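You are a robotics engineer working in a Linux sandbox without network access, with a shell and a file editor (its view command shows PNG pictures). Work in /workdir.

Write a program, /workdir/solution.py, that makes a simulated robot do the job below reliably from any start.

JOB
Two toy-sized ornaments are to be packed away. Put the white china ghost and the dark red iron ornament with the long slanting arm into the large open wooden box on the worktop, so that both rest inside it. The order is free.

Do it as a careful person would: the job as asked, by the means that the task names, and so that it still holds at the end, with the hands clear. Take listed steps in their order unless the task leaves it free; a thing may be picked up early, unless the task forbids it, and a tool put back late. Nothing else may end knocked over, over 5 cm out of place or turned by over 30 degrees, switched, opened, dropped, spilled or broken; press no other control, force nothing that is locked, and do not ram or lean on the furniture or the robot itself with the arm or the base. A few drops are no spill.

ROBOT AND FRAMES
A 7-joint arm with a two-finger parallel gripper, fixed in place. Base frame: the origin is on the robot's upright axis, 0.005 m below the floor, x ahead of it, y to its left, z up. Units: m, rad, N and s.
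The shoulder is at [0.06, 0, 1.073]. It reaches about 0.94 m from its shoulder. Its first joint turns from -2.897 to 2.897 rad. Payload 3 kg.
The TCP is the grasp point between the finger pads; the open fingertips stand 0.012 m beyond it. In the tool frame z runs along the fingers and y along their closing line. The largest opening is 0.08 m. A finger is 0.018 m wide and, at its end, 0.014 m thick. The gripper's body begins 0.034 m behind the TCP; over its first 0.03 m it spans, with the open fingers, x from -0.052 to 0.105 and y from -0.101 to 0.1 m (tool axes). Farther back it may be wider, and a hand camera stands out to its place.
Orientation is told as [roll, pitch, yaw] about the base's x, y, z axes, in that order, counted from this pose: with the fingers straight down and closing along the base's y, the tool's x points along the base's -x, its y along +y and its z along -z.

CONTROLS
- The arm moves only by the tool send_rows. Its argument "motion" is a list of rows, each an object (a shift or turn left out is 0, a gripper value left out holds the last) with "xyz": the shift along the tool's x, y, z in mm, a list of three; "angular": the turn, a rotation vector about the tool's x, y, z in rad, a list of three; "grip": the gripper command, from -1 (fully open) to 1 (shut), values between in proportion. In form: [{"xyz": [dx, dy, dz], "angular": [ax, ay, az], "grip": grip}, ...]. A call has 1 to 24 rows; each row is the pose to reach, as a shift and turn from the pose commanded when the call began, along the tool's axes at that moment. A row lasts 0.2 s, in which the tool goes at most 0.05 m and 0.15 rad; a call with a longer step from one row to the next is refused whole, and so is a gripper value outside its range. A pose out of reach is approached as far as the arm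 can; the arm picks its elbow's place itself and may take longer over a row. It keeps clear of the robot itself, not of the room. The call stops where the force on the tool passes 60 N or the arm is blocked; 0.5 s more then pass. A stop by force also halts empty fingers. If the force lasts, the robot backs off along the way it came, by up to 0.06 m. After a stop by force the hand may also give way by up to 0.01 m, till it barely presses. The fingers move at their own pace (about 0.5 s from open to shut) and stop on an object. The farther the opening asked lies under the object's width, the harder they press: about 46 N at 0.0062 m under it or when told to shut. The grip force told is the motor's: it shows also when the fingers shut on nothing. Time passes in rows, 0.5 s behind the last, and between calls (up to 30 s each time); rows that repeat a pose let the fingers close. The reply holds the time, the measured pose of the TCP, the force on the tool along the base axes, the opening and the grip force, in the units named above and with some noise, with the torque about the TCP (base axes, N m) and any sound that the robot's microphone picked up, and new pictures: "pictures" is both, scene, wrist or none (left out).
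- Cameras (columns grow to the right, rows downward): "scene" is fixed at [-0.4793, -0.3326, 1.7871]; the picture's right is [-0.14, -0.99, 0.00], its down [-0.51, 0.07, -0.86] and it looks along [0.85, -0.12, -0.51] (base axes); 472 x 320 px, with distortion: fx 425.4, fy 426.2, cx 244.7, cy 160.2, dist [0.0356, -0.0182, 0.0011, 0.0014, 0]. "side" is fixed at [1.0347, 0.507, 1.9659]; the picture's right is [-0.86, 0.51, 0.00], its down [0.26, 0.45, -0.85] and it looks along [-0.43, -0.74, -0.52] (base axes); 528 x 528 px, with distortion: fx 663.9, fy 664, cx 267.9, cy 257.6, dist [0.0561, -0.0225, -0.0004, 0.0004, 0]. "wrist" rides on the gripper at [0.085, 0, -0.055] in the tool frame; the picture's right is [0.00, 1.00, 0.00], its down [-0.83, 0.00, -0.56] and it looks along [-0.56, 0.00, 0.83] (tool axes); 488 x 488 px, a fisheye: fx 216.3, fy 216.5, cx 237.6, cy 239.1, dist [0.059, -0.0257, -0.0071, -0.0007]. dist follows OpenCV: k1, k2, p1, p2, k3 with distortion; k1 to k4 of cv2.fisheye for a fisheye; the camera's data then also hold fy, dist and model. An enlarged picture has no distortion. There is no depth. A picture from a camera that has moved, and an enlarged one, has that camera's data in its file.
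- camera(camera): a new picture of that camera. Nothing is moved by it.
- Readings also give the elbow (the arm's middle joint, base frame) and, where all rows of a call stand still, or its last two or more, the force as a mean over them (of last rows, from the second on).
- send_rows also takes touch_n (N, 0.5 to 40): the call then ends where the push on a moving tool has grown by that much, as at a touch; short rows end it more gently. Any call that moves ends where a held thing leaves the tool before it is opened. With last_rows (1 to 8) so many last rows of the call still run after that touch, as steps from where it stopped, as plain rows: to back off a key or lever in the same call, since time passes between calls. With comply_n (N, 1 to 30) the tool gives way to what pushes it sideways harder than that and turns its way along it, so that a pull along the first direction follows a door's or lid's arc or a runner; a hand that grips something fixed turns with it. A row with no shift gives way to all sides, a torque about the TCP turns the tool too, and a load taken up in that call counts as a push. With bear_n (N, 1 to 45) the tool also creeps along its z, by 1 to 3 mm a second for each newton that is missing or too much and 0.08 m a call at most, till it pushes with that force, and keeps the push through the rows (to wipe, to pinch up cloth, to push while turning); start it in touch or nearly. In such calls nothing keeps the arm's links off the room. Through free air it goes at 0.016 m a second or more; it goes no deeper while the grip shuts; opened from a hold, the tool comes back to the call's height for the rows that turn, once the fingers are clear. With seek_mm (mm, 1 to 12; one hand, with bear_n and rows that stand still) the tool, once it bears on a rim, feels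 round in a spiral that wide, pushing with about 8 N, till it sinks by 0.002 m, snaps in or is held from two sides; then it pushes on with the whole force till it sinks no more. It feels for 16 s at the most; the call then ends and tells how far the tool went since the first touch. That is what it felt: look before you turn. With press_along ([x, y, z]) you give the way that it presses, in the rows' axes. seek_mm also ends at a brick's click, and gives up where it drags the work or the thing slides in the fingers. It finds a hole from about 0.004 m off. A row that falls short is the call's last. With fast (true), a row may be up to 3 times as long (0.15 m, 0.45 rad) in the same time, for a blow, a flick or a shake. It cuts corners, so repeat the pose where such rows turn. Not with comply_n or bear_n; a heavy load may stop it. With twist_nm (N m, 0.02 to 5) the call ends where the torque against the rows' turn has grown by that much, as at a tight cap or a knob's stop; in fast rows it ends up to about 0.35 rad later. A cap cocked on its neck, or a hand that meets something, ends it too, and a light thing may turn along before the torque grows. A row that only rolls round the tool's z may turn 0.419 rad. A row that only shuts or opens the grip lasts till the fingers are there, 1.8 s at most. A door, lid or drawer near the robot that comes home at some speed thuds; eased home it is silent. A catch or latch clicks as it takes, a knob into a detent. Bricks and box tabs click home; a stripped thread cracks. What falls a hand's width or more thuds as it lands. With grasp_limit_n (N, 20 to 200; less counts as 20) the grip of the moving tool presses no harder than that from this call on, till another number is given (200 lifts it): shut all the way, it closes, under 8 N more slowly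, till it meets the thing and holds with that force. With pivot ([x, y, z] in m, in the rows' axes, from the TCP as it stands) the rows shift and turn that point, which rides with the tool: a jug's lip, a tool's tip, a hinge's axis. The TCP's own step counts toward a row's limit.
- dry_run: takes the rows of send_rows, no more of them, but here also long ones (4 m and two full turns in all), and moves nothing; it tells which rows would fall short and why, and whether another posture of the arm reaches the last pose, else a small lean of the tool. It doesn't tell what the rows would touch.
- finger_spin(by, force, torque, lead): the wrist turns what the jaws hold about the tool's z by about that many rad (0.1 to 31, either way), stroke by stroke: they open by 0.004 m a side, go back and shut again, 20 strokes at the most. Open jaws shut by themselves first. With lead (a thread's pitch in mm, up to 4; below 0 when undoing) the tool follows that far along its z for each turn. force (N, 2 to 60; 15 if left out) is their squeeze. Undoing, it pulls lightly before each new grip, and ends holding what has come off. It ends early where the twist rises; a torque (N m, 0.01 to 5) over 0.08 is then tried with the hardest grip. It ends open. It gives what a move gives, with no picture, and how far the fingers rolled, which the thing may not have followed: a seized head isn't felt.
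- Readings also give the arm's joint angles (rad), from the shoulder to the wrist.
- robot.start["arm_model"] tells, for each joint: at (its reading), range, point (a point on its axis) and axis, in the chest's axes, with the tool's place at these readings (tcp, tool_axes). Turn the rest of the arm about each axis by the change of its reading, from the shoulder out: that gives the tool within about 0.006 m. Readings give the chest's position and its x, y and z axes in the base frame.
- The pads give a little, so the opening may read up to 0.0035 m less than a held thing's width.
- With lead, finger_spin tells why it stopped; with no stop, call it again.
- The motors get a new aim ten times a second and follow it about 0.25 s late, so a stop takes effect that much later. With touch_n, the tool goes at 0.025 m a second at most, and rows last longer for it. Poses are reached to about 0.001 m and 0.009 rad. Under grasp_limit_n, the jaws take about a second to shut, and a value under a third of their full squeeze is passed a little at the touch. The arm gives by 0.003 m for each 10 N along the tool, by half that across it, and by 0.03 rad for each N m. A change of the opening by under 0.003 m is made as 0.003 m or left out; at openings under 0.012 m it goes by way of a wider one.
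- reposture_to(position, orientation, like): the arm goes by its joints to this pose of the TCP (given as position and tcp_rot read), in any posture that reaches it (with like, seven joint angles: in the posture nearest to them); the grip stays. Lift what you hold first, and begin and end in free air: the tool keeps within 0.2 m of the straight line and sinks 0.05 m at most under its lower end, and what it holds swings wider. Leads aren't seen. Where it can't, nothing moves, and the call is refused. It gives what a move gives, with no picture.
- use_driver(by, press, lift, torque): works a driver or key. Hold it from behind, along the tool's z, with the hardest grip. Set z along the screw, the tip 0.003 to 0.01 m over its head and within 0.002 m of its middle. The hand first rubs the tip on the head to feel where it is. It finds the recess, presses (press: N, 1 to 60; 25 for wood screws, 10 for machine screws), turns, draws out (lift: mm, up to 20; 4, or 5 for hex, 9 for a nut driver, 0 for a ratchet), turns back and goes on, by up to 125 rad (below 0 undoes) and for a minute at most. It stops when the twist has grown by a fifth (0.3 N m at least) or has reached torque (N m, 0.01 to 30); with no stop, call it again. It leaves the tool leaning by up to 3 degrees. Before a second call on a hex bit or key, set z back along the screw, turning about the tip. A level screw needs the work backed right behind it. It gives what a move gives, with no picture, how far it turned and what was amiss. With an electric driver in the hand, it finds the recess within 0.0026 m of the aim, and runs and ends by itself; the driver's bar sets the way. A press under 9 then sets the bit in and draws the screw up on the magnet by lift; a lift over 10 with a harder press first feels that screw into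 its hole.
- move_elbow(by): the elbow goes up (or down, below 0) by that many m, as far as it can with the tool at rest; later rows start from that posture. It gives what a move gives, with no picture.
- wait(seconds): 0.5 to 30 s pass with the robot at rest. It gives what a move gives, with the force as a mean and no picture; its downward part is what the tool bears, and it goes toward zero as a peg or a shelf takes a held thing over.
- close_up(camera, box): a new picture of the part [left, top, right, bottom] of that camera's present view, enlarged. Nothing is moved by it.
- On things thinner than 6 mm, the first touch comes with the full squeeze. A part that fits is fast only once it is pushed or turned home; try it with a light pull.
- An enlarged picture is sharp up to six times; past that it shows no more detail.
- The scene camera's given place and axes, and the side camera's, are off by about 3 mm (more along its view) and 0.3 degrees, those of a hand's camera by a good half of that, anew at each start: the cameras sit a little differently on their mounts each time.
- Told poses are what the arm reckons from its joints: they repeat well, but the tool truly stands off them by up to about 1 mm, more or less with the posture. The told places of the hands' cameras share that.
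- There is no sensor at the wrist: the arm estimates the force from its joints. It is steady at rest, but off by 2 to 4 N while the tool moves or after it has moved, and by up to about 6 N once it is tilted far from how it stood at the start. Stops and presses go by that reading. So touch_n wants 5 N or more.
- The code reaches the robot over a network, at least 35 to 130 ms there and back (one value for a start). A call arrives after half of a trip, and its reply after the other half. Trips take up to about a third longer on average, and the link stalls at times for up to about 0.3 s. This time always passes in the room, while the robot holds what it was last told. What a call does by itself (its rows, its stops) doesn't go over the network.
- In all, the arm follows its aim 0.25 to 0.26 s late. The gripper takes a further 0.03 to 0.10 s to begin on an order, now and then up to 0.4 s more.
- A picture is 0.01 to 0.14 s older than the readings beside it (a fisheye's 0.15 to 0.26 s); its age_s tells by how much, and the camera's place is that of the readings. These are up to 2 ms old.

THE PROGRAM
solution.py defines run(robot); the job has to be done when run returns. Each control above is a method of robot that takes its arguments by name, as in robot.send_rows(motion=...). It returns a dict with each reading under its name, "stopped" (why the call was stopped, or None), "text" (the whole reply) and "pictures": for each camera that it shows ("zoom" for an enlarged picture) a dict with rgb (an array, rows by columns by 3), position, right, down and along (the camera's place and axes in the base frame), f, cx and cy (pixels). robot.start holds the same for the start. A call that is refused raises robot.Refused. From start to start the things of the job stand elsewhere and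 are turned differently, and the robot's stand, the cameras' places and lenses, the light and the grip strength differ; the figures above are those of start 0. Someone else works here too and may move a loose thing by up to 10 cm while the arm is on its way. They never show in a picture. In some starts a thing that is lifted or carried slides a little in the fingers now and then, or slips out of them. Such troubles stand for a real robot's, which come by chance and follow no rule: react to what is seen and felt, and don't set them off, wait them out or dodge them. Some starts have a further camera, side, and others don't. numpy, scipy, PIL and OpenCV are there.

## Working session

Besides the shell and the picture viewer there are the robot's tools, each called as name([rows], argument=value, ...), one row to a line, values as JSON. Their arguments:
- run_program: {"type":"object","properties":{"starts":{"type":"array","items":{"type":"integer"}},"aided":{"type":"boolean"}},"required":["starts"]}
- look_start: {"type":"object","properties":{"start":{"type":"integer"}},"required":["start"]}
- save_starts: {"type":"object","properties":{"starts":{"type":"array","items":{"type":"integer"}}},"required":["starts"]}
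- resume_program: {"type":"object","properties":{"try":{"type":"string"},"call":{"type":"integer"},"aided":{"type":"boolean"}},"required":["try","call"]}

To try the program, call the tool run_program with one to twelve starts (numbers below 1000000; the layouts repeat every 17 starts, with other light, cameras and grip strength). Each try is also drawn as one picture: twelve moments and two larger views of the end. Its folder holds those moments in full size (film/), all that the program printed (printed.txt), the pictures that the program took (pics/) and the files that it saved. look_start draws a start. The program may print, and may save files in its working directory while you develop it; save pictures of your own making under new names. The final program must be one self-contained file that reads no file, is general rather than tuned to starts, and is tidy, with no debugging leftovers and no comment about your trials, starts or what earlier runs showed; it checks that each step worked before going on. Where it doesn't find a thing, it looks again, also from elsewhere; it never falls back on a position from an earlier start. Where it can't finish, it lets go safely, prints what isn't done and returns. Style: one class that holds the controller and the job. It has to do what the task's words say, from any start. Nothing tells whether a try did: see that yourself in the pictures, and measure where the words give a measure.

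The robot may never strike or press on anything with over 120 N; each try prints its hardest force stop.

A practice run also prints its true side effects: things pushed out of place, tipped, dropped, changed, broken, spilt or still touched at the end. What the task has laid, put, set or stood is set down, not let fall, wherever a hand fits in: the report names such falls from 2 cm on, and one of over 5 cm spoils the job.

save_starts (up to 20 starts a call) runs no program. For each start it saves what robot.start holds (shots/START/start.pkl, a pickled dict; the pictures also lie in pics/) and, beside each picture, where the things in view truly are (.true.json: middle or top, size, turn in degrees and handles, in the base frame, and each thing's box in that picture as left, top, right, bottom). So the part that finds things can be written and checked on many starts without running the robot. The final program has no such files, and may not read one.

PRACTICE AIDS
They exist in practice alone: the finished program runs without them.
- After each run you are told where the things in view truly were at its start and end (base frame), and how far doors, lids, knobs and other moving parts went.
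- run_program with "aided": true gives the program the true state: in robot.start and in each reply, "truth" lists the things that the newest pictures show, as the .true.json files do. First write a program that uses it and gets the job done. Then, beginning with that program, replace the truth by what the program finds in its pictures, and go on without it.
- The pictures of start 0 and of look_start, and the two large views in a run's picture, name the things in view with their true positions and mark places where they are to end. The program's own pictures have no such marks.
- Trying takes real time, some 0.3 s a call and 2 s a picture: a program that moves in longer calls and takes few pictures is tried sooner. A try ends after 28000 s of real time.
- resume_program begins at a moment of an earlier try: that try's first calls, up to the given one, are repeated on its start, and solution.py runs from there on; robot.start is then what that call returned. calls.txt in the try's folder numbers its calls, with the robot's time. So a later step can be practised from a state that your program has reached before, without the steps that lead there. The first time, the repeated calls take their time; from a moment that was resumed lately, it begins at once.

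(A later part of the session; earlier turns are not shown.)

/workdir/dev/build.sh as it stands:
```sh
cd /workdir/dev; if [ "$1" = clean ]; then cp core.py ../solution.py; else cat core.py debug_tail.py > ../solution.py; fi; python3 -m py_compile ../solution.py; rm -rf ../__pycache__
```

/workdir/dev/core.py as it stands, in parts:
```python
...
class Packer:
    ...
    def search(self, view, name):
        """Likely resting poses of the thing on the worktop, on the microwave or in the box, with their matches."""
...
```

run_program(starts=[102,103,104,105,106,107,108,109,110,111,112,113])

```text
start 102: the program ran to its end; ended at 171 s after 117 calls; force stops 0; side effects: none; picture: runs/013_start102/film.png
truly, at the start (base frame, m): china ghost ornament middle [0.15, -0.729, 1.286], turned -160.0 degrees; fruit crate middle [0.643, -0.44, 0.96], turned -44.0 degrees; antique stirrer ornament middle [0.426, -0.643, 0.969], turned -174.0 degrees
truly, at the end (base frame, m): china ghost ornament middle [0.749, -0.502, 0.989], turned -100.0 degrees; fruit crate middle [0.643, -0.44, 0.96], turned -44.0 degrees; antique stirrer ornament middle [0.583, -0.38, 0.978], turned 172.0 degrees; iron spider ornament middle [0.522, -0.63, 1.505], turned -48.0 degrees; driftwood ornament middle [0.836, -0.419, 1.622], turned -48.0 degrees
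truly, parts that move: microwave door turns from 0 (shut) to 100 (open) degrees: 0 at the start, 0 to 0 on the way, 0 at the end; cutlery chest top drawer slides from 0 (shut) to 360 (open) mm: 57.8 at the start, 57.8 to 57.8 on the way, 57.8 at the end; cutlery chest second drawer slides from 0 (shut) to 360 (open) mm: 0 at the start, 0 to 0 on the way, 0 at the end; baking cupboard right drawer slides from 0 (shut) to 360 (open) mm: 53.6 at the start, 53.6 to 53.6 on the way, 53.6 at the end; microwave timer dial turns from 0 (shut) to 240 (open) degrees: 0 at the start, 0 to 0 on the way, 0 at the end
Setback: the iron is not where the hand expected it.
Setback: the iron slipped out of the fingers.
Both ornaments rest in the box.

start 103: the program ran to its end; ended at 131 s after 86 calls; force stops 0; side effects: none; picture: runs/013_start103/film.png
truly, at the start (base frame, m): china ghost ornament middle [0.54, -0.421, 1.281], turned -66.0 degrees; fruit crate middle [0.545, 0.155, 0.955], turned -69.0 degrees; antique stirrer ornament middle [0.58, -0.195, 0.964], turned -86.0 degrees; iron spider ornament middle [0.696, -0.066, 1.5], turned 4.0 degrees; little wooden tray middle [0.569, -0.405, 1.225], turned -86.0 degrees
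truly, at the end (base frame, m): china ghost ornament middle [0.601, 0.172, 0.984], turned 9.0 degrees; fruit crate middle [0.545, 0.155, 0.955], turned -69.0 degrees; antique stirrer ornament middle [0.591, 0.044, 0.973], turned -84.0 degrees; iron spider ornament middle [0.696, -0.066, 1.5], turned 4.0 degrees
truly, parts that move: cutlery chest top drawer slides from 0 (shut) to 360 (open) mm: 0 at the start, 0 to 0 on the way, 0 at the end; microwave door turns from 0 (shut) to 100 (open) degrees: 0 at the start, 0 to 0 on the way, 0 at the end; cutlery chest second drawer slides from 0 (shut) to 360 (open) mm: 0 at the start, 0 to 0 on the way, 0 at the end; microwave turntable turns from 0 (shut) to 360 (open) degrees: 0 at the start, 0 to 0 on the way, -0 at the end; microwave timer dial turns from 0 (shut) to 240 (open) degrees: 0 at the start, 0 to 0 on the way, 0 at the end
Both ornaments rest in the box.

start 104: the program ran to its end; ended at 126 s after 79 calls; force stops 0; side effects: none; picture: runs/013_start104/film.png
truly, at the start (base frame, m): china ghost ornament middle [0.692, 0.179, 1.28], turned -58.0 degrees; fruit crate middle [0.353, 0.636, 0.954], turned 111.0 degrees; antique stirrer ornament middle [0.608, 0.403, 0.963], turned -55.0 degrees
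truly, at the end (base frame, m): china ghost ornament middle [0.32, 0.717, 0.983], turned 1.0 degrees; fruit crate middle [0.353, 0.636, 0.954], turned 111.0 degrees; antique stirrer ornament middle [0.389, 0.517, 0.972], turned -55.0 degrees; iron spider ornament middle [0.541, 0.508, 1.499], turned 44.0 degrees; cutlery chest top drawer middle [0.419, 0.346, 0.764], slid to 0.0 (shut 0.0, open 0.36)
truly, parts that move: cutlery chest top drawer slides from 0 (shut) to 360 (open) mm: 0 at the start, 0 to 0 on the way, 0 at the end; microwave door turns from 0 (shut) to 100 (open) degrees: 0 at the start, 0 to 0 on the way, 0 at the end; baking cupboard right drawer slides from 0 (shut) to 360 (open) mm: 0 at the start, 0 to 0 on the way, 0 at the end; microwave turntable turns from 0 (shut) to 360 (open) degrees: 0 at the start, 0 to 0 on the way, 0 at the end
Both ornaments rest in the box.

start 105: the program ran to its end; ended at 118 s after 80 calls; force stops 0; side effects: none; picture: runs/013_start105/film.png
truly, at the start (base frame, m): china ghost ornament middle [0.518, 0.319, 1.286], turned 93.0 degrees; fruit crate middle [0.251, 0.671, 0.96], turned -36.0 degrees; antique stirrer ornament middle [0.236, 0.297, 0.969], turned 118.0 degrees; iron spider ornament middle [0.34, 0.608, 1.505], turned 51.0 degrees
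truly, at the end (base frame, m): china ghost ornament middle [0.223, 0.736, 0.989], turned 119.0 degrees; fruit crate middle [0.251, 0.671, 0.96], turned -36.0 degrees; antique stirrer ornament middle [0.35, 0.599, 0.978], turned 163.0 degrees; iron spider ornament middle [0.34, 0.608, 1.505], turned 51.0 degrees; little wooden tray middle [0.505, 0.285, 1.23], turned -39.0 degrees; cutlery chest top drawer middle [0.239, 0.433, 0.771], slid to 0.0 (shut 0.0, open 0.36)
truly, parts that move: microwave door turns from 0 (shut) to 100 (open) degrees: 0 at the start, 0 to 0 on the way, 0 at the end; cutlery chest top drawer slides from 0 (shut) to 360 (open) mm: 0 at the start, 0 to 0 on the way, 0 at the end; cutlery chest second drawer slides from 0 (shut) to 360 (open) mm: 0 at the start, 0 to 0 on the way, 0 at the end; microwave turntable turns from 0 (shut) to 360 (open) degrees: 0 at the start, 0 to 0 on the way, 0 at the end
Both ornaments rest in the box.

start 106: the program ran to its end; ended at 118 s after 76 calls; force stops 0; side effects: none; picture: runs/013_start106/film.png
truly, at the start (base frame, m): china ghost ornament middle [0.724, -0.185, 1.282], turned -5.0 degrees; fruit crate middle [0.663, 0.388, 0.956], turned 22.0 degrees; antique stirrer ornament middle [0.591, 0.054, 0.965], turned -116.0 degrees
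truly, at the end (base frame, m): china ghost ornament middle [0.781, 0.398, 0.985], turned 40.0 degrees; fruit crate middle [0.663, 0.388, 0.956], turned 22.0 degrees; antique stirrer ornament middle [0.574, 0.351, 0.974], turned -128.0 degrees
truly, parts that move: microwave door turns from 0 (shut) to 100 (open) degrees: 0 at the start, 0 to 0 on the way, 0 at the end; cutlery chest top drawer slides from 0 (shut) to 360 (open) mm: 0 at the start, 0 to 0 on the way, 0 at the end; cutlery chest second drawer slides from 0 (shut) to 360 (open) mm: 0 at the start, 0 to 0 on the way, 0 at the end; baking cupboard right drawer slides from 0 (shut) to 360 (open) mm: 64 at the start, 64 to 64 on the way, 64 at the end; microwave turntable turns from 0 (shut) to 360 (open) degrees: 0 at the start, 0 to 0 on the way, 0 at the end
Both ornaments rest in the box.

start 107: the program ran to its end; ended at 183 s after 122 calls; force stops 0; side effects: none; picture: runs/013_start107/film.png
truly, at the start (base frame, m): china ghost ornament middle [0.648, 0.491, 1.284], turned 177.0 degrees; fruit crate middle [0.1, 0.481, 0.958], turned -61.0 degrees; antique stirrer ornament middle [0.45, 0.535, 0.968], turned -2.0 degrees; iron spider ornament middle [0.325, 0.654, 1.504], turned 87.0 degrees; little wooden tray middle [0.648, 0.489, 1.228], turned -3.0 degrees
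truly, at the end (base frame, m): china ghost ornament middle [0.169, 0.434, 0.95], turned -177.0 degrees; fruit crate middle [0.1, 0.481, 0.958], turned -61.0 degrees; antique stirrer ornament middle [0.035, 0.542, 0.977], turned 71.0 degrees; iron spider ornament middle [0.325, 0.654, 1.504], turned 87.0 degrees
truly, parts that move: microwave door turns from 0 (shut) to 100 (open) degrees: 0 at the start, 0 to 0 on the way, 0 at the end; cutlery chest top drawer slides from 0 (shut) to 360 (open) mm: 0 at the start, 0 to 0 on the way, 0 at the end; baking cupboard right drawer slides from 0 (shut) to 360 (open) mm: 0 at the start, 0 to 0 on the way, 0 at the end; microwave turntable turns from 0 (shut) to 360 (open) degrees: 0 at the start, 0 to 0 on the way, 0 at the end; cutlery chest second drawer slides from 0 (shut) to 360 (open) mm: 41.2 at the start, 41.2 to 41.2 on the way, 41.2 at the end
Setback: the iron is not where the hand expected it.
Setback: the ghost slipped out of the fingers.
Both ornaments rest in the box.

start 108: the program ran to its end; ended at 136 s after 85 calls; force stops 0; side effects: none; picture: runs/013_start108/film.png
truly, at the start (base frame, m): china ghost ornament middle [0.645, 0.233, 1.272], turned -23.0 degrees; fruit crate middle [0.166, 0.565, 0.946], turned 175.0 degrees; antique stirrer ornament middle [0.511, 0.355, 0.955], turned -55.0 degrees; iron spider ornament middle [0.489, 0.519, 1.491], turned 49.0 degrees; birch cone ornament middle [0.666, 0.417, 1.626], turned 49.0 degrees; little wooden tray middle [0.638, 0.188, 1.216], turned -41.0 degrees
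truly, at the end (base frame, m): china ghost ornament middle [0.055, 0.632, 0.975], turned 66.0 degrees; fruit crate middle [0.166, 0.565, 0.946], turned 175.0 degrees; antique stirrer ornament middle [0.253, 0.557, 0.964], turned -26.0 degrees; iron spider ornament middle [0.489, 0.519, 1.491], turned 49.0 degrees
truly, parts that move: microwave door turns from 0 (shut) to 100 (open) degrees: 0 at the start, 0 to 0 on the way, 0 at the end; cutlery chest top drawer slides from 0 (shut) to 360 (open) mm: 0 at the start, 0 to 0 on the way, 0 at the end; cutlery chest second drawer slides from 0 (shut) to 360 (open) mm: 0 at the start, 0 to 0 on the way, 0 at the end; pan cupboard drawer slides from 0 (shut) to 360 (open) mm: 0 at the start, 0 to 0 on the way, 0 at the end; baking cupboard right drawer slides from 0 (shut) to 360 (open) mm: 0 at the start, 0 to 0 on the way, 0 at the end; microwave turntable turns from 0 (shut) to 360 (open) degrees: 0 at the start, 0 to 0 on the way, 0 at the end
Setback: the iron is not where the hand expected it.
Both ornaments rest in the box.

start 109: the program ran to its end; ended at 139 s after 93 calls; force stops 0; side effects: none; picture: runs/013_start109/film.png
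truly, at the start (base frame, m): china ghost ornament middle [0.664, 0.251, 1.284], turned -97.0 degrees; fruit crate middle [0.361, 0.675, 0.958], turned 11.0 degrees; antique stirrer ornament middle [0.325, 0.232, 0.968], turned -129.0 degrees; iron spider ornament middle [0.531, 0.56, 1.504], turned 44.0 degrees
truly, at the end (base frame, m): china ghost ornament middle [0.441, 0.728, 0.987], turned -53.0 degrees; fruit crate middle [0.361, 0.675, 0.958], turned 11.0 degrees; antique stirrer ornament middle [0.275, 0.654, 0.977], turned -27.0 degrees; iron spider ornament middle [0.531, 0.56, 1.504], turned 44.0 degrees; little wooden tray middle [0.651, 0.218, 1.228], turned -46.0 degrees; cutlery chest top drawer middle [0.407, 0.399, 0.769], slid to 0.0 (shut 0.0, open 0.36)
truly, parts that move: microwave door turns from 0 (shut) to 100 (open) degrees: 0 at the start, 0 to 0 on the way, 0 at the end; cutlery chest top drawer slides from 0 (shut) to 360 (open) mm: 0 at the start, 0 to 0 on the way, 0 at the end; cutlery chest second drawer slides from 0 (shut) to 360 (open) mm: 0 at the start, 0 to 0 on the way, 0 at the end; baking cupboard right drawer slides from 0 (shut) to 360 (open) mm: 0 at the start, 0 to 0 on the way, 0 at the end; microwave turntable turns from 0 (shut) to 360 (open) degrees: 0 at the start, 0 to 0 on the way, 0 at the end
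Setback: the iron is not where the hand expected it.
Both ornaments rest in the box.

start 110: the program ran to its end; ended at 167 s after 110 calls; force stops 0; side effects: none; picture: runs/013_start110/film.png
truly, at the start (base frame, m): china ghost ornament middle [0.692, -0.318, 1.286], turned -70.0 degrees; fruit crate middle [0.647, 0.299, 0.96], turned -56.0 degrees; antique stirrer ornament middle [0.481, -0.124, 0.969], turned 169.0 degrees
truly, at the end (base frame, m): china ghost ornament middle [0.551, 0.386, 0.989], turned 63.0 degrees; fruit crate middle [0.647, 0.299, 0.96], turned -56.0 degrees; antique stirrer ornament middle [0.694, 0.226, 0.978], turned -101.0 degrees; driftwood ornament middle [0.815, 0.424, 1.621], turned 5.0 degrees; iron spider ornament middle [0.799, 0.045, 1.505], turned 5.0 degrees
truly, parts that move: microwave door turns from 0 (shut) to 100 (open) degrees: 0 at the start, 0 to 0 on the way, 0 at the end; cutlery chest top drawer slides from 0 (shut) to 360 (open) mm: 0 at the start, 0 to 0 on the way, 0 at the end; pan cupboard drawer slides from 0 (shut) to 360 (open) mm: 58.2 at the start, 58.2 to 58.2 on the way, 58.2 at the end; cutlery chest second drawer slides from 0 (shut) to 360 (open) mm: 0 at the start, 0 to 0 on the way, 0 at the end; baking cupboard right drawer slides from 0 (shut) to 360 (open) mm: 0 at the start, 0 to 0 on the way, 0 at the end; microwave turntable turns from 0 (shut) to 360 (open) degrees: 0 at the start, 0 to 0 on the way, 0 at the end; microwave timer dial turns from 0 (shut) to 240 (open) degrees: 0 at the start, 0 to 0 on the way, 0 at the end
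Setback: the ghost slipped out of the fingers.
Both ornaments rest in the box.

start 111: the program ran to its end; ended at 149 s after 99 calls; force stops 0; side effects: none; picture: runs/013_start111/film.png
truly, at the start (base frame, m): china ghost ornament middle [0.655, 0.16, 1.286], turned -61.0 degrees; fruit crate middle [0.323, 0.646, 0.96], turned 168.0 degrees; antique stirrer ornament middle [0.521, 0.36, 0.969], turned 146.0 degrees
truly, at the end (base frame, m): china ghost ornament middle [0.39, 0.66, 0.989], turned -37.0 degrees; fruit crate middle [0.323, 0.646, 0.96], turned 168.0 degrees; antique stirrer ornament middle [0.234, 0.668, 0.978], turned -160.0 degrees; driftwood ornament middle [0.355, 0.809, 1.622], turned 40.0 degrees; iron spider ornament middle [0.556, 0.488, 1.505], turned 40.0 degrees
truly, parts that move: cutlery chest top drawer slides from 0 (shut) to 360 (open) mm: 0 at the start, 0 to 0 on the way, 0 at the end; microwave door turns from 0 (shut) to 100 (open) degrees: 0 at the start, 0 to 0 on the way, 0 at the end; cutlery chest second drawer slides from 0 (shut) to 360 (open) mm: 0 at the start, 0 to 0 on the way, 0 at the end; microwave turntable turns from 0 (shut) to 360 (open) degrees: 0 at the start, 0 to 0 on the way, 0 at the end
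Setback: the iron slipped out of the fingers.
Both ornaments rest in the box.

start 112: the program ran to its end; ended at 308 s after 216 calls; force stops 0; side effects: none; picture: runs/013_start112/film.png
truly, at the start (base frame, m): china ghost ornament middle [0.275, -0.63, 1.276], turned 153.0 degrees; fruit crate middle [0.791, -0.327, 0.95], turned -130.0 degrees; antique stirrer ornament middle [0.44, -0.265, 0.96], turned -56.0 degrees; iron spider ornament middle [0.603, -0.466, 1.496], turned -39.0 degrees
truly, at the end (base frame, m): china ghost ornament middle [0.832, -0.234, 0.979], turned -160.0 degrees; fruit crate middle [0.791, -0.327, 0.95], turned -130.0 degrees; antique stirrer ornament middle [0.717, -0.417, 0.969], turned -148.0 degrees; iron spider ornament middle [0.603, -0.466, 1.496], turned -39.0 degrees; driftwood ornament middle [0.878, -0.205, 1.612], turned -39.0 degrees
truly, parts that move: microwave door turns from 0 (shut) to 100 (open) degrees: 0 at the start, 0 to 0 on the way, 0 at the end; cutlery chest top drawer slides from 0 (shut) to 360 (open) mm: 0 at the start, 0 to 0 on the way, 0 at the end; baking cupboard right drawer slides from 0 (shut) to 360 (open) mm: 0 at the start, 0 to 0 on the way, 0 at the end; cutlery chest second drawer slides from 0 (shut) to 360 (open) mm: 0 at the start, 0 to 0 on the way, 0 at the end; microwave turntable turns from 0 (shut) to 360 (open) degrees: 0 at the start, 0 to 0 on the way, 0 at the end
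Setback: the iron slipped out of the fingers.
Setback: the iron slipped out of the fingers.
Setback: the iron slipped out of the fingers.
Setback: the iron slipped out of the fingers.
Setback: the iron slipped out of the fingers.
Both ornaments rest in the box.

start 113: the program ran to its end; ended at 133 s after 93 calls; force stops 0; side effects: none; picture: runs/013_start113/film.png
truly, at the start (base frame, m): china ghost ornament middle [0.601, 0.36, 1.29], turned -94.0 degrees; fruit crate middle [0.252, 0.786, 0.964], turned -36.0 degrees; antique stirrer ornament middle [0.332, 0.355, 0.973], turned 44.0 degrees
truly, at the end (base frame, m): china ghost ornament middle [0.162, 0.862, 0.993], turned -18.0 degrees; fruit crate middle [0.252, 0.786, 0.964], turned -36.0 degrees; antique stirrer ornament middle [0.328, 0.733, 0.982], turned 120.0 degrees; iron spider ornament middle [0.481, 0.693, 1.509], turned 39.0 degrees; cutlery chest top drawer middle [0.295, 0.505, 0.774], slid to 0.0621 (shut 0.0, open 0.36); little wooden tray middle [0.572, 0.342, 1.234], turned -51.0 degrees; teaspoon middle [0.195, 0.55, 0.758], turned 40.0 degrees
truly, parts that move: microwave door turns from 0 (shut) to 100 (open) degrees: 0 at the start, 0 to 0 on the way, 0 at the end; cutlery chest top drawer slides from 0 (shut) to 360 (open) mm: 62.1 at the start, 62.1 to 62.1 on the way, 62.1 at the end; microwave timer dial turns from 0 (shut) to 240 (open) degrees: 0 at the start, 0 to 0 on the way, 0 at the end; pan cupboard drawer slides from 0 (shut) to 360 (open) mm: 0 at the start, 0 to 0 on the way, 0 at the end; baking cupboard right drawer slides from 0 (shut) to 360 (open) mm: 0 at the start, 0 to 0 on the way, 0 at the end; microwave turntable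 turns from 0 (shut) to 360 (open) degrees: 0 at the start, 0 to 0 on the way, 0 at the end
Setback: the iron is not where the hand expected it.
Both ornaments rest in the box.
```

```bash
cd /workdir && cat > dev/chk.py <<'E'
import sys,numpy as np
for line in sys.stdin:
    if not line.strip(): continue
    n,*v=map(float,line.split()); g,c,yaw,i=np.array(v[0:3]),np.array(v[3:6]),np.radians(v[6]),np.array(v[7:10])
    R=np.array([[np.cos(yaw),np.sin(yaw),0],[-np.sin(yaw),np.cos(yaw),0],[0,0,1]])
    a,b=R@(g-c)+(0,0,.035),R@(i-c)+(0,0,.035)
    print(int(n),'ghost',a.round(3),'iron',b.round(3),'inside' if all(abs(p[0])<.2 and abs(p[1])<.14 and p[2]<.07 for p in (a,b)) else 'NO')
E
python3 dev/chk.py <<'E'
102 .749 -.502 .989 .643 -.44 .96 -44 .583 -.38 .978
103 .601 .172 .984 .545 .155 .955 -69 .591 .044 .973
104 .32 .717 .983 .353 .636 .954 111 .389 .517 .972
105 .223 .736 .989 .251 .671 .96 -36 .35 .599 .978
106 .781 .398 .985 .663 .388 .956 22 .574 .351 .974
107 .169 .434 .95 .1 .481 .958 -61 .035 .542 .977
108 .055 .632 .975 .166 .565 .946 175 .253 .557 .964
109 .441 .728 .987 .361 .675 .958 11 .275 .654 .977
110 .551 .386 .989 .647 .299 .96 -56 .694 .226 .978
111 .39 .66 .989 .323 .646 .96 168 .234 .668 .978
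112 .832 -.234 .979 .791 -.327 .95 -130 .717 -.417 .969
113 .162 .862 .993 .252 .786 .964 -36 .328 .733 .982
E
head -c 600 runs/013_start112/calls.txt; grep -n -i "left" runs/013_start1{02,07,10,11,12}/calls.txt | cut -c1-200; ls runs/013_start112/pics | head -70 | tr '\n' ' '
```

```text
102 ghost [0.119 0.029 0.064] iron [-0.085  0.001  0.053] inside
103 ghost [0.004 0.058 0.064] iron [0.12  0.003 0.053] inside
104 ghost [0.087 0.002 0.064] iron [-0.124  0.009  0.053] inside
105 ghost [-0.061  0.036  0.064] iron [ 0.122 -0.     0.053] inside
106 ghost [ 0.113 -0.035  0.064] iron [-0.096 -0.001  0.053] inside
107 ghost [0.075 0.038 0.027] iron [-0.085 -0.027  0.054] inside
108 ghost [ 0.116 -0.057  0.064] iron [-0.087  0.     0.053] inside
109 ghost [0.089 0.037 0.064] iron [-0.088 -0.004  0.054] inside
110 ghost [-0.126 -0.031  0.064] iron [ 0.087 -0.002  0.053] inside
111 ghost [-0.063 -0.028  0.064] iron [ 0.092 -0.003  0.053] inside
112 ghost [-0.098 -0.028  0.064] iron [0.117 0.001 0.054] inside
113 ghost [-0.117  0.009  0.064] iron [0.093 0.002 0.053] inside
1 4.7 s reposture_to
2 5.8 s reposture_to
3 6.9 s reposture_to
4 7.9 s wait
5 8.0 s camera
6 10.0 s reposture_to
7 11.0 s reposture_to
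8 11.9 s reposture_to
9 12.9 s wait
10 13.0 s camera
11 16.4 s reposture_to
12 17.6 s reposture_to
13 18.7 s reposture_to
14 19.7 s wait
15 19.8 s camera
16 22.8 s send_rows
17 23.8 s wait
18 23.9 s camera
19 26.5 s send_rows
20 27.6 s wait
21 27.6 s camera
22 29.5 s send_rows
23 30.5 s send_rows
24 32.1 s send_rows
25 33.2 s send_rows
26 37.8 s send_rows
27 39.4 s reposture_to
28 40.6 s reposture_to
29 42.0 s reposture_to
30 43.2 s reposture_to
31 44.6 s repos000_scene.json 000_scene.png 000_side.json 000_side.png 000_wrist.json 000_wrist.png 006_wrist.json 006_wrist.png 012_wrist.json 012_wrist.png 018_wrist.json 018_wrist.png 022_wrist.json 022_wrist.png 025_wrist.json 025_wrist.png 041_wrist.json 041_wrist.png 047_wrist.json 047_wrist.png 051_wrist.json 051_wrist.png 054_wrist.json 054_wrist.png 071_wrist.json 071_wrist.png 077_wrist.json 077_wrist.png 081_wrist.json 081_wrist.png 084_wrist.json 084_wrist.png 098_wrist.json 098_wrist.png 110_wrist.json 110_wrist.png 113_wrist.json 113_wrist.png 117_wrist.json 117_wrist.png 128_wrist.json 128_wrist.png 134_wrist.json 134_wrist.png 137_wrist.json 137_wrist.png 141_wrist.json 141_wrist.png 156_wrist.json 156_wrist.png 165_wrist.json 165_wrist.png 169_wrist.json 169_wrist.png 172_wrist.json 172_wrist.png 184_wrist.json 184_wrist.png 185_scene.json 185_scene.png 186_side.json 186_side.png 195_wrist.json 195_wrist.png 205_wrist.json 205_wrist.png 206_scene.json 206_scene.png 207_side.json 207_side.png 
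```

View /workdir/runs/013_start112/film.png

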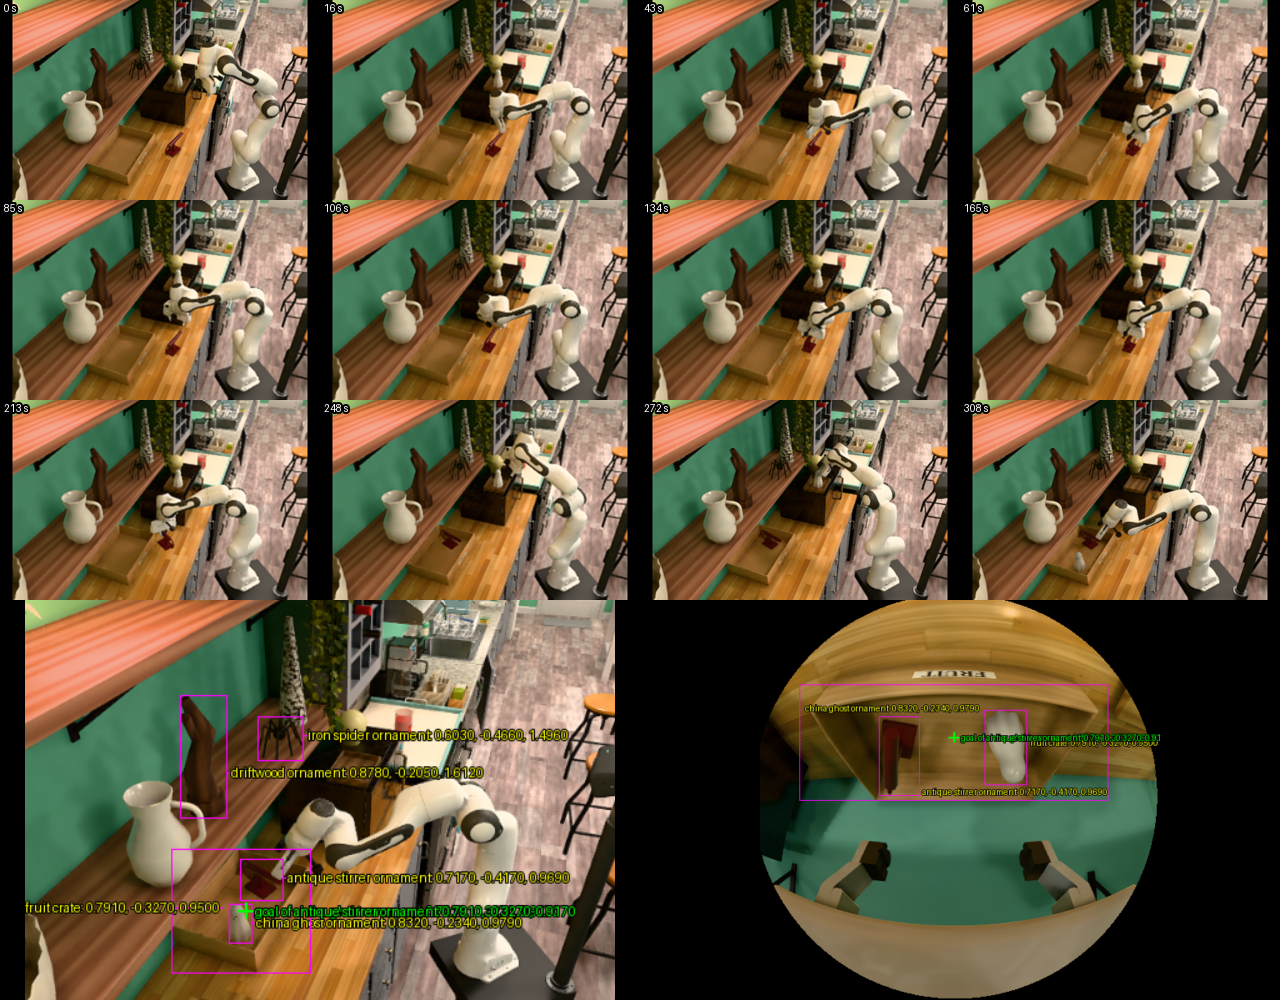

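```bash
cd /workdir/dev && sed -i "s/^DROP = .*/DROP = {'iron': 0, 'ghost': 0}/" debug_tail.py && bash build.sh && grep -n "^DROP" ../solution.py
```

```text
1397:DROP = {'iron': 0, 'ghost': 0}
```

run_program(starts=[112], aided=true)

```text
start 112: the program ran to its end; ended at 220 s after 157 calls; force stops 0; side effects: none; picture: runs/014_start112/film.png
truly, at the start (base frame, m): china ghost ornament middle [0.275, -0.63, 1.276], turned 153.0 degrees; fruit crate middle [0.791, -0.327, 0.95], turned -130.0 degrees; antique stirrer ornament middle [0.44, -0.265, 0.96], turned -56.0 degrees; iron spider ornament middle [0.603, -0.466, 1.496], turned -39.0 degrees
truly, at the end (base frame, m): china ghost ornament middle [0.858, -0.257, 0.979], turned -172.0 degrees; fruit crate middle [0.791, -0.327, 0.95], turned -130.0 degrees; antique stirrer ornament middle [0.716, -0.419, 0.969], turned 49.0 degrees; iron spider ornament middle [0.603, -0.466, 1.496], turned -39.0 degrees; driftwood ornament middle [0.878, -0.205, 1.612], turned -39.0 degrees
truly, parts that move: microwave door turns from 0 (shut) to 100 (open) degrees: 0 at the start, 0 to 0 on the way, 0 at the end; cutlery chest top drawer slides from 0 (shut) to 360 (open) mm: 0 at the start, 0 to 0 on the way, 0 at the end; baking cupboard right drawer slides from 0 (shut) to 360 (open) mm: 0 at the start, 0 to 0 on the way, 0 at the end; cutlery chest second drawer slides from 0 (shut) to 360 (open) mm: 0 at the start, 0 to 0 on the way, 0 at the end
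Setback: the iron is not where the hand expected it.
Setback: the iron slipped out of the fingers.
Setback: the iron slipped out of the fingers.
Both ornaments rest in the box.
```

```bash
cd /workdir/dev && bash build.sh clean; grep -v "w 0.08 \|w 0.079" ../runs/014_start112/log.txt | sed 's/; the commanded.*//; s/| ghost None.*//' | cut -c1-150 | head -70
```

```text
4.3 call   [0.333, -0.204, 1.355] F [-0.5, 0.8, 0.4] w 0.0801 0.1 0.005 
5.4 call   [0.306, -0.302, 1.306] F [0.6, 0.7, -0.7] w 0.0801 0.1 0.004 
6.5 call   [0.291, -0.319, 1.292] F [-0.8, 0.0, 0.2] w 0.0801 0.0 0.016 
7.5 call   [0.291, -0.319, 1.292] F [-0.5, 0.0, 0.2] w 0.0801 0.1   mean force: [-0.53, 0.0, 0.15]
  LOOK 0: iron new q0.96 d0.44 k[-0.0, 0.27, 0.05] e[-5, 0, -2] tilt 0/0 
10.0 call   [0.333, -0.297, 1.254] F [0.5, -0.3, -0.7] w 0.0801 0.1 0.003 
10.9 call   [0.367, -0.273, 1.212] F [0.1, 1.9, 0.1] w 0.0801 0.1 0.004 
11.8 call   [0.394, -0.247, 1.168] F [0.1, 0.0, 0.2] w 0.0801 0.1 0.005 
12.8 call   [0.394, -0.247, 1.168] F [-0.4, 0.0, 0.0] w 0.0801 0.1   mean force: [-0.13, -0.02, 0.04]
  LOOK 1: iron new q0.94 d0.30 k[-0.0, 0.27, 0.05] e[-4, 0, 0] tilt 0/0 
PICK iron lean 21 roll -4 h [0.007 0.    0.083] open 0.080 risk 0.0
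16.4 call   [0.417, -0.248, 1.136] F [-0.3, 0.3, -0.1] w 0.0801 0.2 0.008 
17.4 call   [0.44, -0.245, 1.105] F [0.7, -0.4, 0.3] w 0.0801 0.0 0.007 
18.5 call   [0.46, -0.242, 1.073] F [-0.6, 0.8, -1.5] w 0.0801 0.1 0.009 
19.5 call   [0.46, -0.242, 1.073] F [-0.5, 0.7, -1.6] w 0.0801 0.0   mean force: [-0.5, 0.71, -1.58]
  LOOK 2: iron new q0.96 d0.21 k[-0.03, 0.32, 0.05] e[-3, -1, 2] tilt 0/0 
SETBACK the iron is not where the hand expected it
24.4 call 6 15 [0.46, -0.241, 1.133] F [0.8, -0.7, -1.6] w 0.0801 0.0  
26.1 call   [0.464, -0.218, 1.138] F [0.5, -0.1, -0.8] w 0.0801 0.0 0.012 
27.4 call   [0.466, -0.196, 1.142] F [0.2, 0.0, -1.6] w 0.0801 0.1 0.024 
28.7 call   [0.468, -0.173, 1.148] F [0.1, -0.6, -1.5] w 0.0801 0.1 0.008 
30.0 call   [0.469, -0.152, 1.15] F [0.7, 0.0, 0.4] w 0.0801 0.0 0.031 
31.2 call   [0.469, -0.13, 1.153] F [-0.5, 0.4, -0.5] w 0.0801 0.1 0.002 
32.5 call   [0.468, -0.11, 1.154] F [0.8, 0.1, -0.7] w 0.0801 0.0 0.004 
33.6 call   [0.468, -0.11, 1.154] F [0.7, 0.2, -0.7] w 0.0801 0.0   mean force: [0.78, 0.22, -0.68]
  LOOK 3: iron new q0.96 d0.30 k[-0.03, 0.32, 0.05] e[-1, 1, -1] tilt 0/0 
PICK iron lean 21 roll 6 h [ 0.007 -0.     0.083] open 0.080 risk 0.0
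37.0 call   [0.472, -0.124, 1.141] F [0.7, 0.4, 0.1] w 0.0801 0.1 0.012 
38.4 call   [0.476, -0.138, 1.129] F [0.5, 0.5, -0.5] w 0.0801 0.1 0.004 
39.6 call   [0.479, -0.152, 1.116] F [0.8, -0.4, -0.4] w 0.0801 0.0 0.04 
41.0 call   [0.481, -0.168, 1.102] F [-0.5, 1.4, -0.3] w 0.0801 0.0 0.067 
42.2 call   [0.482, -0.183, 1.087] F [0.1, 0.7, 0.0] w 0.0801 0.1 0.051 
43.6 call   [0.482, -0.197, 1.073] F [-0.8, 1.9, -1.0] w 0.0801 0.1 0.091 
44.6 call   [0.482, -0.197, 1.072] F [0.2, 1.4, -1.2] w 0.0801 0.1   mean force: [0.15, 1.46, -1.26]
  LOOK 4: iron new q0.93 d0.20 k[-0.03, 0.32, 0.05] e[-2, 0, -1] tilt 0/0 
47.8 call 10 8 [0.466, -0.202, 1.03] F [0.3, 1.4, -0.4] w 0.0801 0.0  
49.0 call   [0.466, -0.202, 1.03] F [0.4, 1.3, -0.4] w 0.0801 0.0   mean force: [0.37, 1.33, -0.45]
  LOOK 5: iron new q0.96 d0.16 k[-0.03, 0.32, 0.06] e[-3, -1, 3] tilt 0/0 
51.9 call 9 8 [0.449, -0.208, 0.993] F [0.9, 1.2, 0.2] w 0.0801 0.1  
53.0 call   [0.449, -0.208, 0.993] F [0.9, 1.1, 0.1] w 0.0801 0.0   mean force: [0.96, 1.21, 0.11]
  LOOK 6: iron new q0.95 d0.13 k[-0.03, 0.32, 0.06] e[-3, -1, 4] tilt 0/0 
55.1 call 3  [0.449, -0.208, 0.993] F [1.0, 0.9, 0.1] w 0.0271 2.6   mean force: [0.95, 1.1, 0.04]
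56.2 call 2  [0.449, -0.208, 0.993] F [1.0, 1.0, 0.1] w 0.0266 43.5   mean force: [0.81, 1.15, 0.18]
   !! the iron slipped out of the fingers
57.6 call 5  [0.449, -0.208, 1.035] F [-0.1, 1.3, -2.0] w 0.0 34.5  stopped in row 5: the held thing left the tool
SETBACK the iron slipped out of the fingers
58.7 call 1  [0.449, -0.208, 1.035] F [-0.5, 1.3, -1.9] w 0.0801 0.1   mean force: [-0.54, 1.33, -1.98]
63.2 call 11 15 [0.448, -0.209, 1.135] F [0.5, 1.3, -1.4] w 0.0801 0.0  
64.7 call   [0.434, -0.235, 1.138] F [-0.2, 0.7, -1.8] w 0.0801 0.1 0.019 
65.8 call   [0.419, -0.263, 1.143] F [0.1, 1.6, -1.0] w 0.0801 0.0 0.031 
67.0 call   [0.402, -0.293, 1.15] F [0.3, 0.7, -2.4] w 0.0801 0.1 0.028 
68.0 call   [0.402, -0.293, 1.15] F [-0.4, 0.7, -1.9] w 0.0801 0.0   mean force: [-0.07, 0.75, -2.11]
  LOOK 7: iron new q0.95 d0.30 k[-0.03, 0.32, 0.05] e[-1, 0, -4] tilt 0/0 
PICK iron lean 21 roll 1 h [ 0.007 -0.     0.083] open 0.080 risk 0.0
72.4 call   [0.429, -0.26, 1.123] F [0.8, 0.0, -0.7] w 0.0801 0.1 0.008 
73.6 call   [0.454, -0.225, 1.096] F [-0.5, 0.0, -0.6] w 0.0801 0.2 0.032 
74.8 call   [0.477, -0.19, 1.07] F [-0.5, 0.7, -0.8] w 0.0801 0.0 0.075 
75.9 call   [0.476, -0.19, 1.07] F [-0.6, 0.7, -0.9] w 0.0801 0.0   mean force: [-0.61, 0.63, -0.91]
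  LOOK 8: iron new q0.96 d0.20 k[-0.03, 0.32, 0.05] e[-2, -2, 1] tilt 0/0 
78.8 call 9 8 [0.46, -0.199, 1.031] F [0.4, -0.5, -1.2] w 0.0801 0.0  
79.9 call   [0.46, -0.198, 1.031] F [0.2, -0.6, -1.4] w 0.0801 0.1   mean force: [0.13, -0.6, -1.38]
  LOOK 9: iron new q0.97 d0.16 k[-0.03, 0.32, 0.06] e[-2, -1, 3] tilt 1/0 
82.9 call 9 8 [0.447, -0.206, 0.992] F [0.3, 2.2, -0.8] w 0.0801 0.0  
84.0 call   [0.447, -0.206, 0.992] F [0.2, 2.3, -0.7] w 0.0801 0.1   mean force: [0.22, 2.23, -0.69]
  LOOK 10: iron new q0.96 d0.13 k[-0.03, 0.32, 0.06] e[-1, -1, 4] tilt 1/0 
86.0 call 3  [0.447, -0.206, 0.992] F [0.3, 1.7, -0.6] w 0.0271 2.2   mean force: [0.27, 2.06, -0.64]
87.1 call 2  [0.447, -0.206, 0.992] F [-0.6, 2.6, -0.2] w 0.0266 44.2   mean force: [0.08, 2.22, -0.42]
   !! the iron slipped out of the fingers
88.6 call 5  [0.447, -0.206, 1.038] F [1.8, 0.0, -2.1] w 0.0 35.0  stopped in row 5: the held thing left the tool
SETBACK the iron slipped out of the fingers
```

```bash
cd /workdir/dev && awk '/w 0.0[0-6]/' ../runs/014_start112/log.txt | sed 's/; the commanded.*//; s/mean force.*//' | cut -c1-130 | sed -n 7,22p
python3 - <<'E'
import glob,re
rows=[]
for f in sorted(glob.glob('/workdir/runs/01[0-4]*/log.txt')):
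    L=open(f).read().split('\n'); cur=None
    for i,l in enumerate(L):
        if l.startswith('PICK'): cur=dict(run=f.split('/')[-2],pick=l[5:60],ev=[],end='?'); rows.append(cur)
        elif cur and cur['end']=='?':
            m=re.search(r'F \[(.*?)\] w ([\d.]+) ([\d.]+)',l)
            if l.startswith('DROP'): cur['end']='harness'
            elif m:
                w,g,fz=float(m[2]),float(m[3]),float(m[1].split(',')[2])
                if g>15 and w>0.01: cur['ev'].append((w,g,fz))
                elif cur['ev']: cur['end']='SLIP' if w<0.01 else 'ok'
import collections
c=collections.Counter()
for r in rows:
    if r['ev']:
        c[r['pick'][:5],r['end']]+=1
        if r['end']=='SLIP': print(r['run'],r['pick'],len(r['ev']),r['ev'][0],r['ev'][-1])
print(c)
E
```

```text
126.4 call 5  [0.447, -0.206, 1.037] F [0.4, 1.4, -8.4] w 0.0268 44.6  
128.6 call   [0.587, -0.288, 1.098] F [-0.3, 1.6, -6.7] w 0.0268 45.4 0.007 
130.4 call   [0.711, -0.306, 1.095] F [0.2, 0.3, -6.2] w 0.0268 45.1 0.014 
131.9 call   [0.783, -0.319, 1.035] F [-0.7, -0.1, -4.9] w 0.0268 44.7 0.013 
133.2 call   [0.754, -0.373, 1.07] F [-0.1, 0.6, -5.8] w 0.0264 45.3 0.02 
134.5 call   [0.716, -0.419, 1.107] F [-0.4, 2.3, -5.9] w 0.0264 44.8 0.036 
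135.6 call   [0.716, -0.419, 1.107] F [-0.3, 2.4, -5.9] w 0.0264 45.1   
139.9 call 17 10 [0.716, -0.418, 1.022] F [-0.3, -0.2, -4.9] w 0.0264 44.9  
142.4 call 23 5 [0.716, -0.418, 1.009] F [-0.5, 0.0, -2.0] w 0.0264 44.7  stopped in row 9: the force on the tool changed by as mu
143.7 call 17 5 [0.715, -0.418, 1.009] F [-0.6, 0.4, -2.4] w 0.0264 44.7  stopped in row 4: the force on the tool changed by as mu
145.0 call 2  [0.715, -0.418, 1.009] F [0.1, 0.4, 0.7] w 0.0385 0.1   
186.5 call 3  [0.274, -0.629, 1.308] F [0.2, -1.3, -0.1] w 0.0449 17.3   
187.4 call 2  [0.274, -0.629, 1.308] F [0.1, -1.2, -0.1] w 0.0444 42.5   
189.0 call 5  [0.274, -0.628, 1.352] F [-0.8, 0.1, -2.2] w 0.0444 43.4  
191.9 call   [0.303, -0.545, 1.365] F [0.4, -1.7, 1.0] w 0.0365 45.0 0.006 
193.2 call   [0.334, -0.466, 1.364] F [1.5, -1.2, -0.8] w 0.0365 45.1 0.01 
010_start17 iron 3 (0.027, 66.2, 0.2) (0.027, 67.1, -4.3)
010_start18 iron 2 (0.027, 20.1, 0.0) (0.027, 64.8, 0.1)
010_start19 iron 2 (0.0269, 17.8, 0.2) (0.0269, 30.4, -0.9)
010_start22 iron 2 (0.0269, 19.6, 3.7) (0.0267, 38.8, 4.4)
010_start22 iron 3 (0.0269, 20.1, -0.9) (0.0267, 39.3, -6.4)
010_start22 ghost 1 (0.0407, 39.6, 0.8) (0.0407, 39.6, 0.8)
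010_start22 ghost 1 (0.0405, 40.0, 1.7) (0.0405, 40.0, 1.7)
010_start22 iron 1 (0.0269, 40.4, 3.4) (0.0269, 40.4, 3.4)
010_start23 ghost 2 (0.0412, 43.2, 1.5) (0.0412, 42.9, -0.4)
011_start23 iron lean 12 roll -1 h [-0.009 -0.004  0.048] open 0.05 3 (0.0407, 17.8, -0.4) (0.0405, 44.3, -8.4)
011_start23 ghost lean 48 roll -0 h [0.002 0.001 0.096] open 0.080  3 (0.0448, 17.9, 1.5) (0.0445, 43.1, -0.9)
012_start32 iron lean 3 roll 2 h [ 0.006 -0.     0.083] open 0.080  1 (0.0261, 40.4, -2.1) (0.0261, 40.4, -2.1)
012_start32 iron lean 3 roll 0 h [0.006 0.    0.083] open 0.080 ris 2 (0.027, 40.4, 0.9) (0.027, 40.2, -7.3)
012_start32 iron lean 3 roll -0 h [ 0.006 -0.     0.083] open 0.080 1 (0.027, 40.0, 1.4) (0.027, 40.0, 1.4)
012_start33 iron lean 12 roll -7 h [0.006 0.    0.083] open 0.080 r 2 (0.0269, 47.3, 3.4) (0.0269, 46.8, 1.5)
012_start33 ghost lean 21 roll -0 h [ 0.001 -0.001  0.102] open 0.0 2 (0.041, 45.9, 1.7) (0.041, 45.6, -0.8)
012_start33 ghost lean 21 roll -1 h [ 0.003 -0.     0.064] open 0.0 2 (0.0586, 19.8, 4.0) (0.0582, 47.2, 4.2)
012_start33 iron lean 48 roll -33 h [0.022 0.002 0.086] open 0.080  2 (0.0269, 19.1, 2.6) (0.0246, 38.6, 0.2)
014_start112 iron lean 21 roll 6 h [ 0.007 -0.     0.083] open 0.080 1 (0.0266, 43.5, 0.1) (0.0266, 43.5, 0.1)
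014_start112 iron lean 21 roll 1 h [ 0.007 -0.     0.083] open 0.080 1 (0.0266, 44.2, -0.2) (0.0266, 44.2, -0.2)
Counter({('iron ', 'harness'): 30, ('ghost', 'harness'): 27, ('ghost', 'ok'): 16, ('iron ', 'ok'): 11, ('iron', 'ok'): 8, ('iron ', 'SLIP'): 8, ('iron', 'SLIP'): 6, ('ghost', 'SLIP'): 6})
```

```bash
cd /workdir && cmp solution.py runs/013_start102/solution.py && echo same-as-013; rm -rf runs/013*/pics runs/014*/pics
```

```text
same-as-013
```

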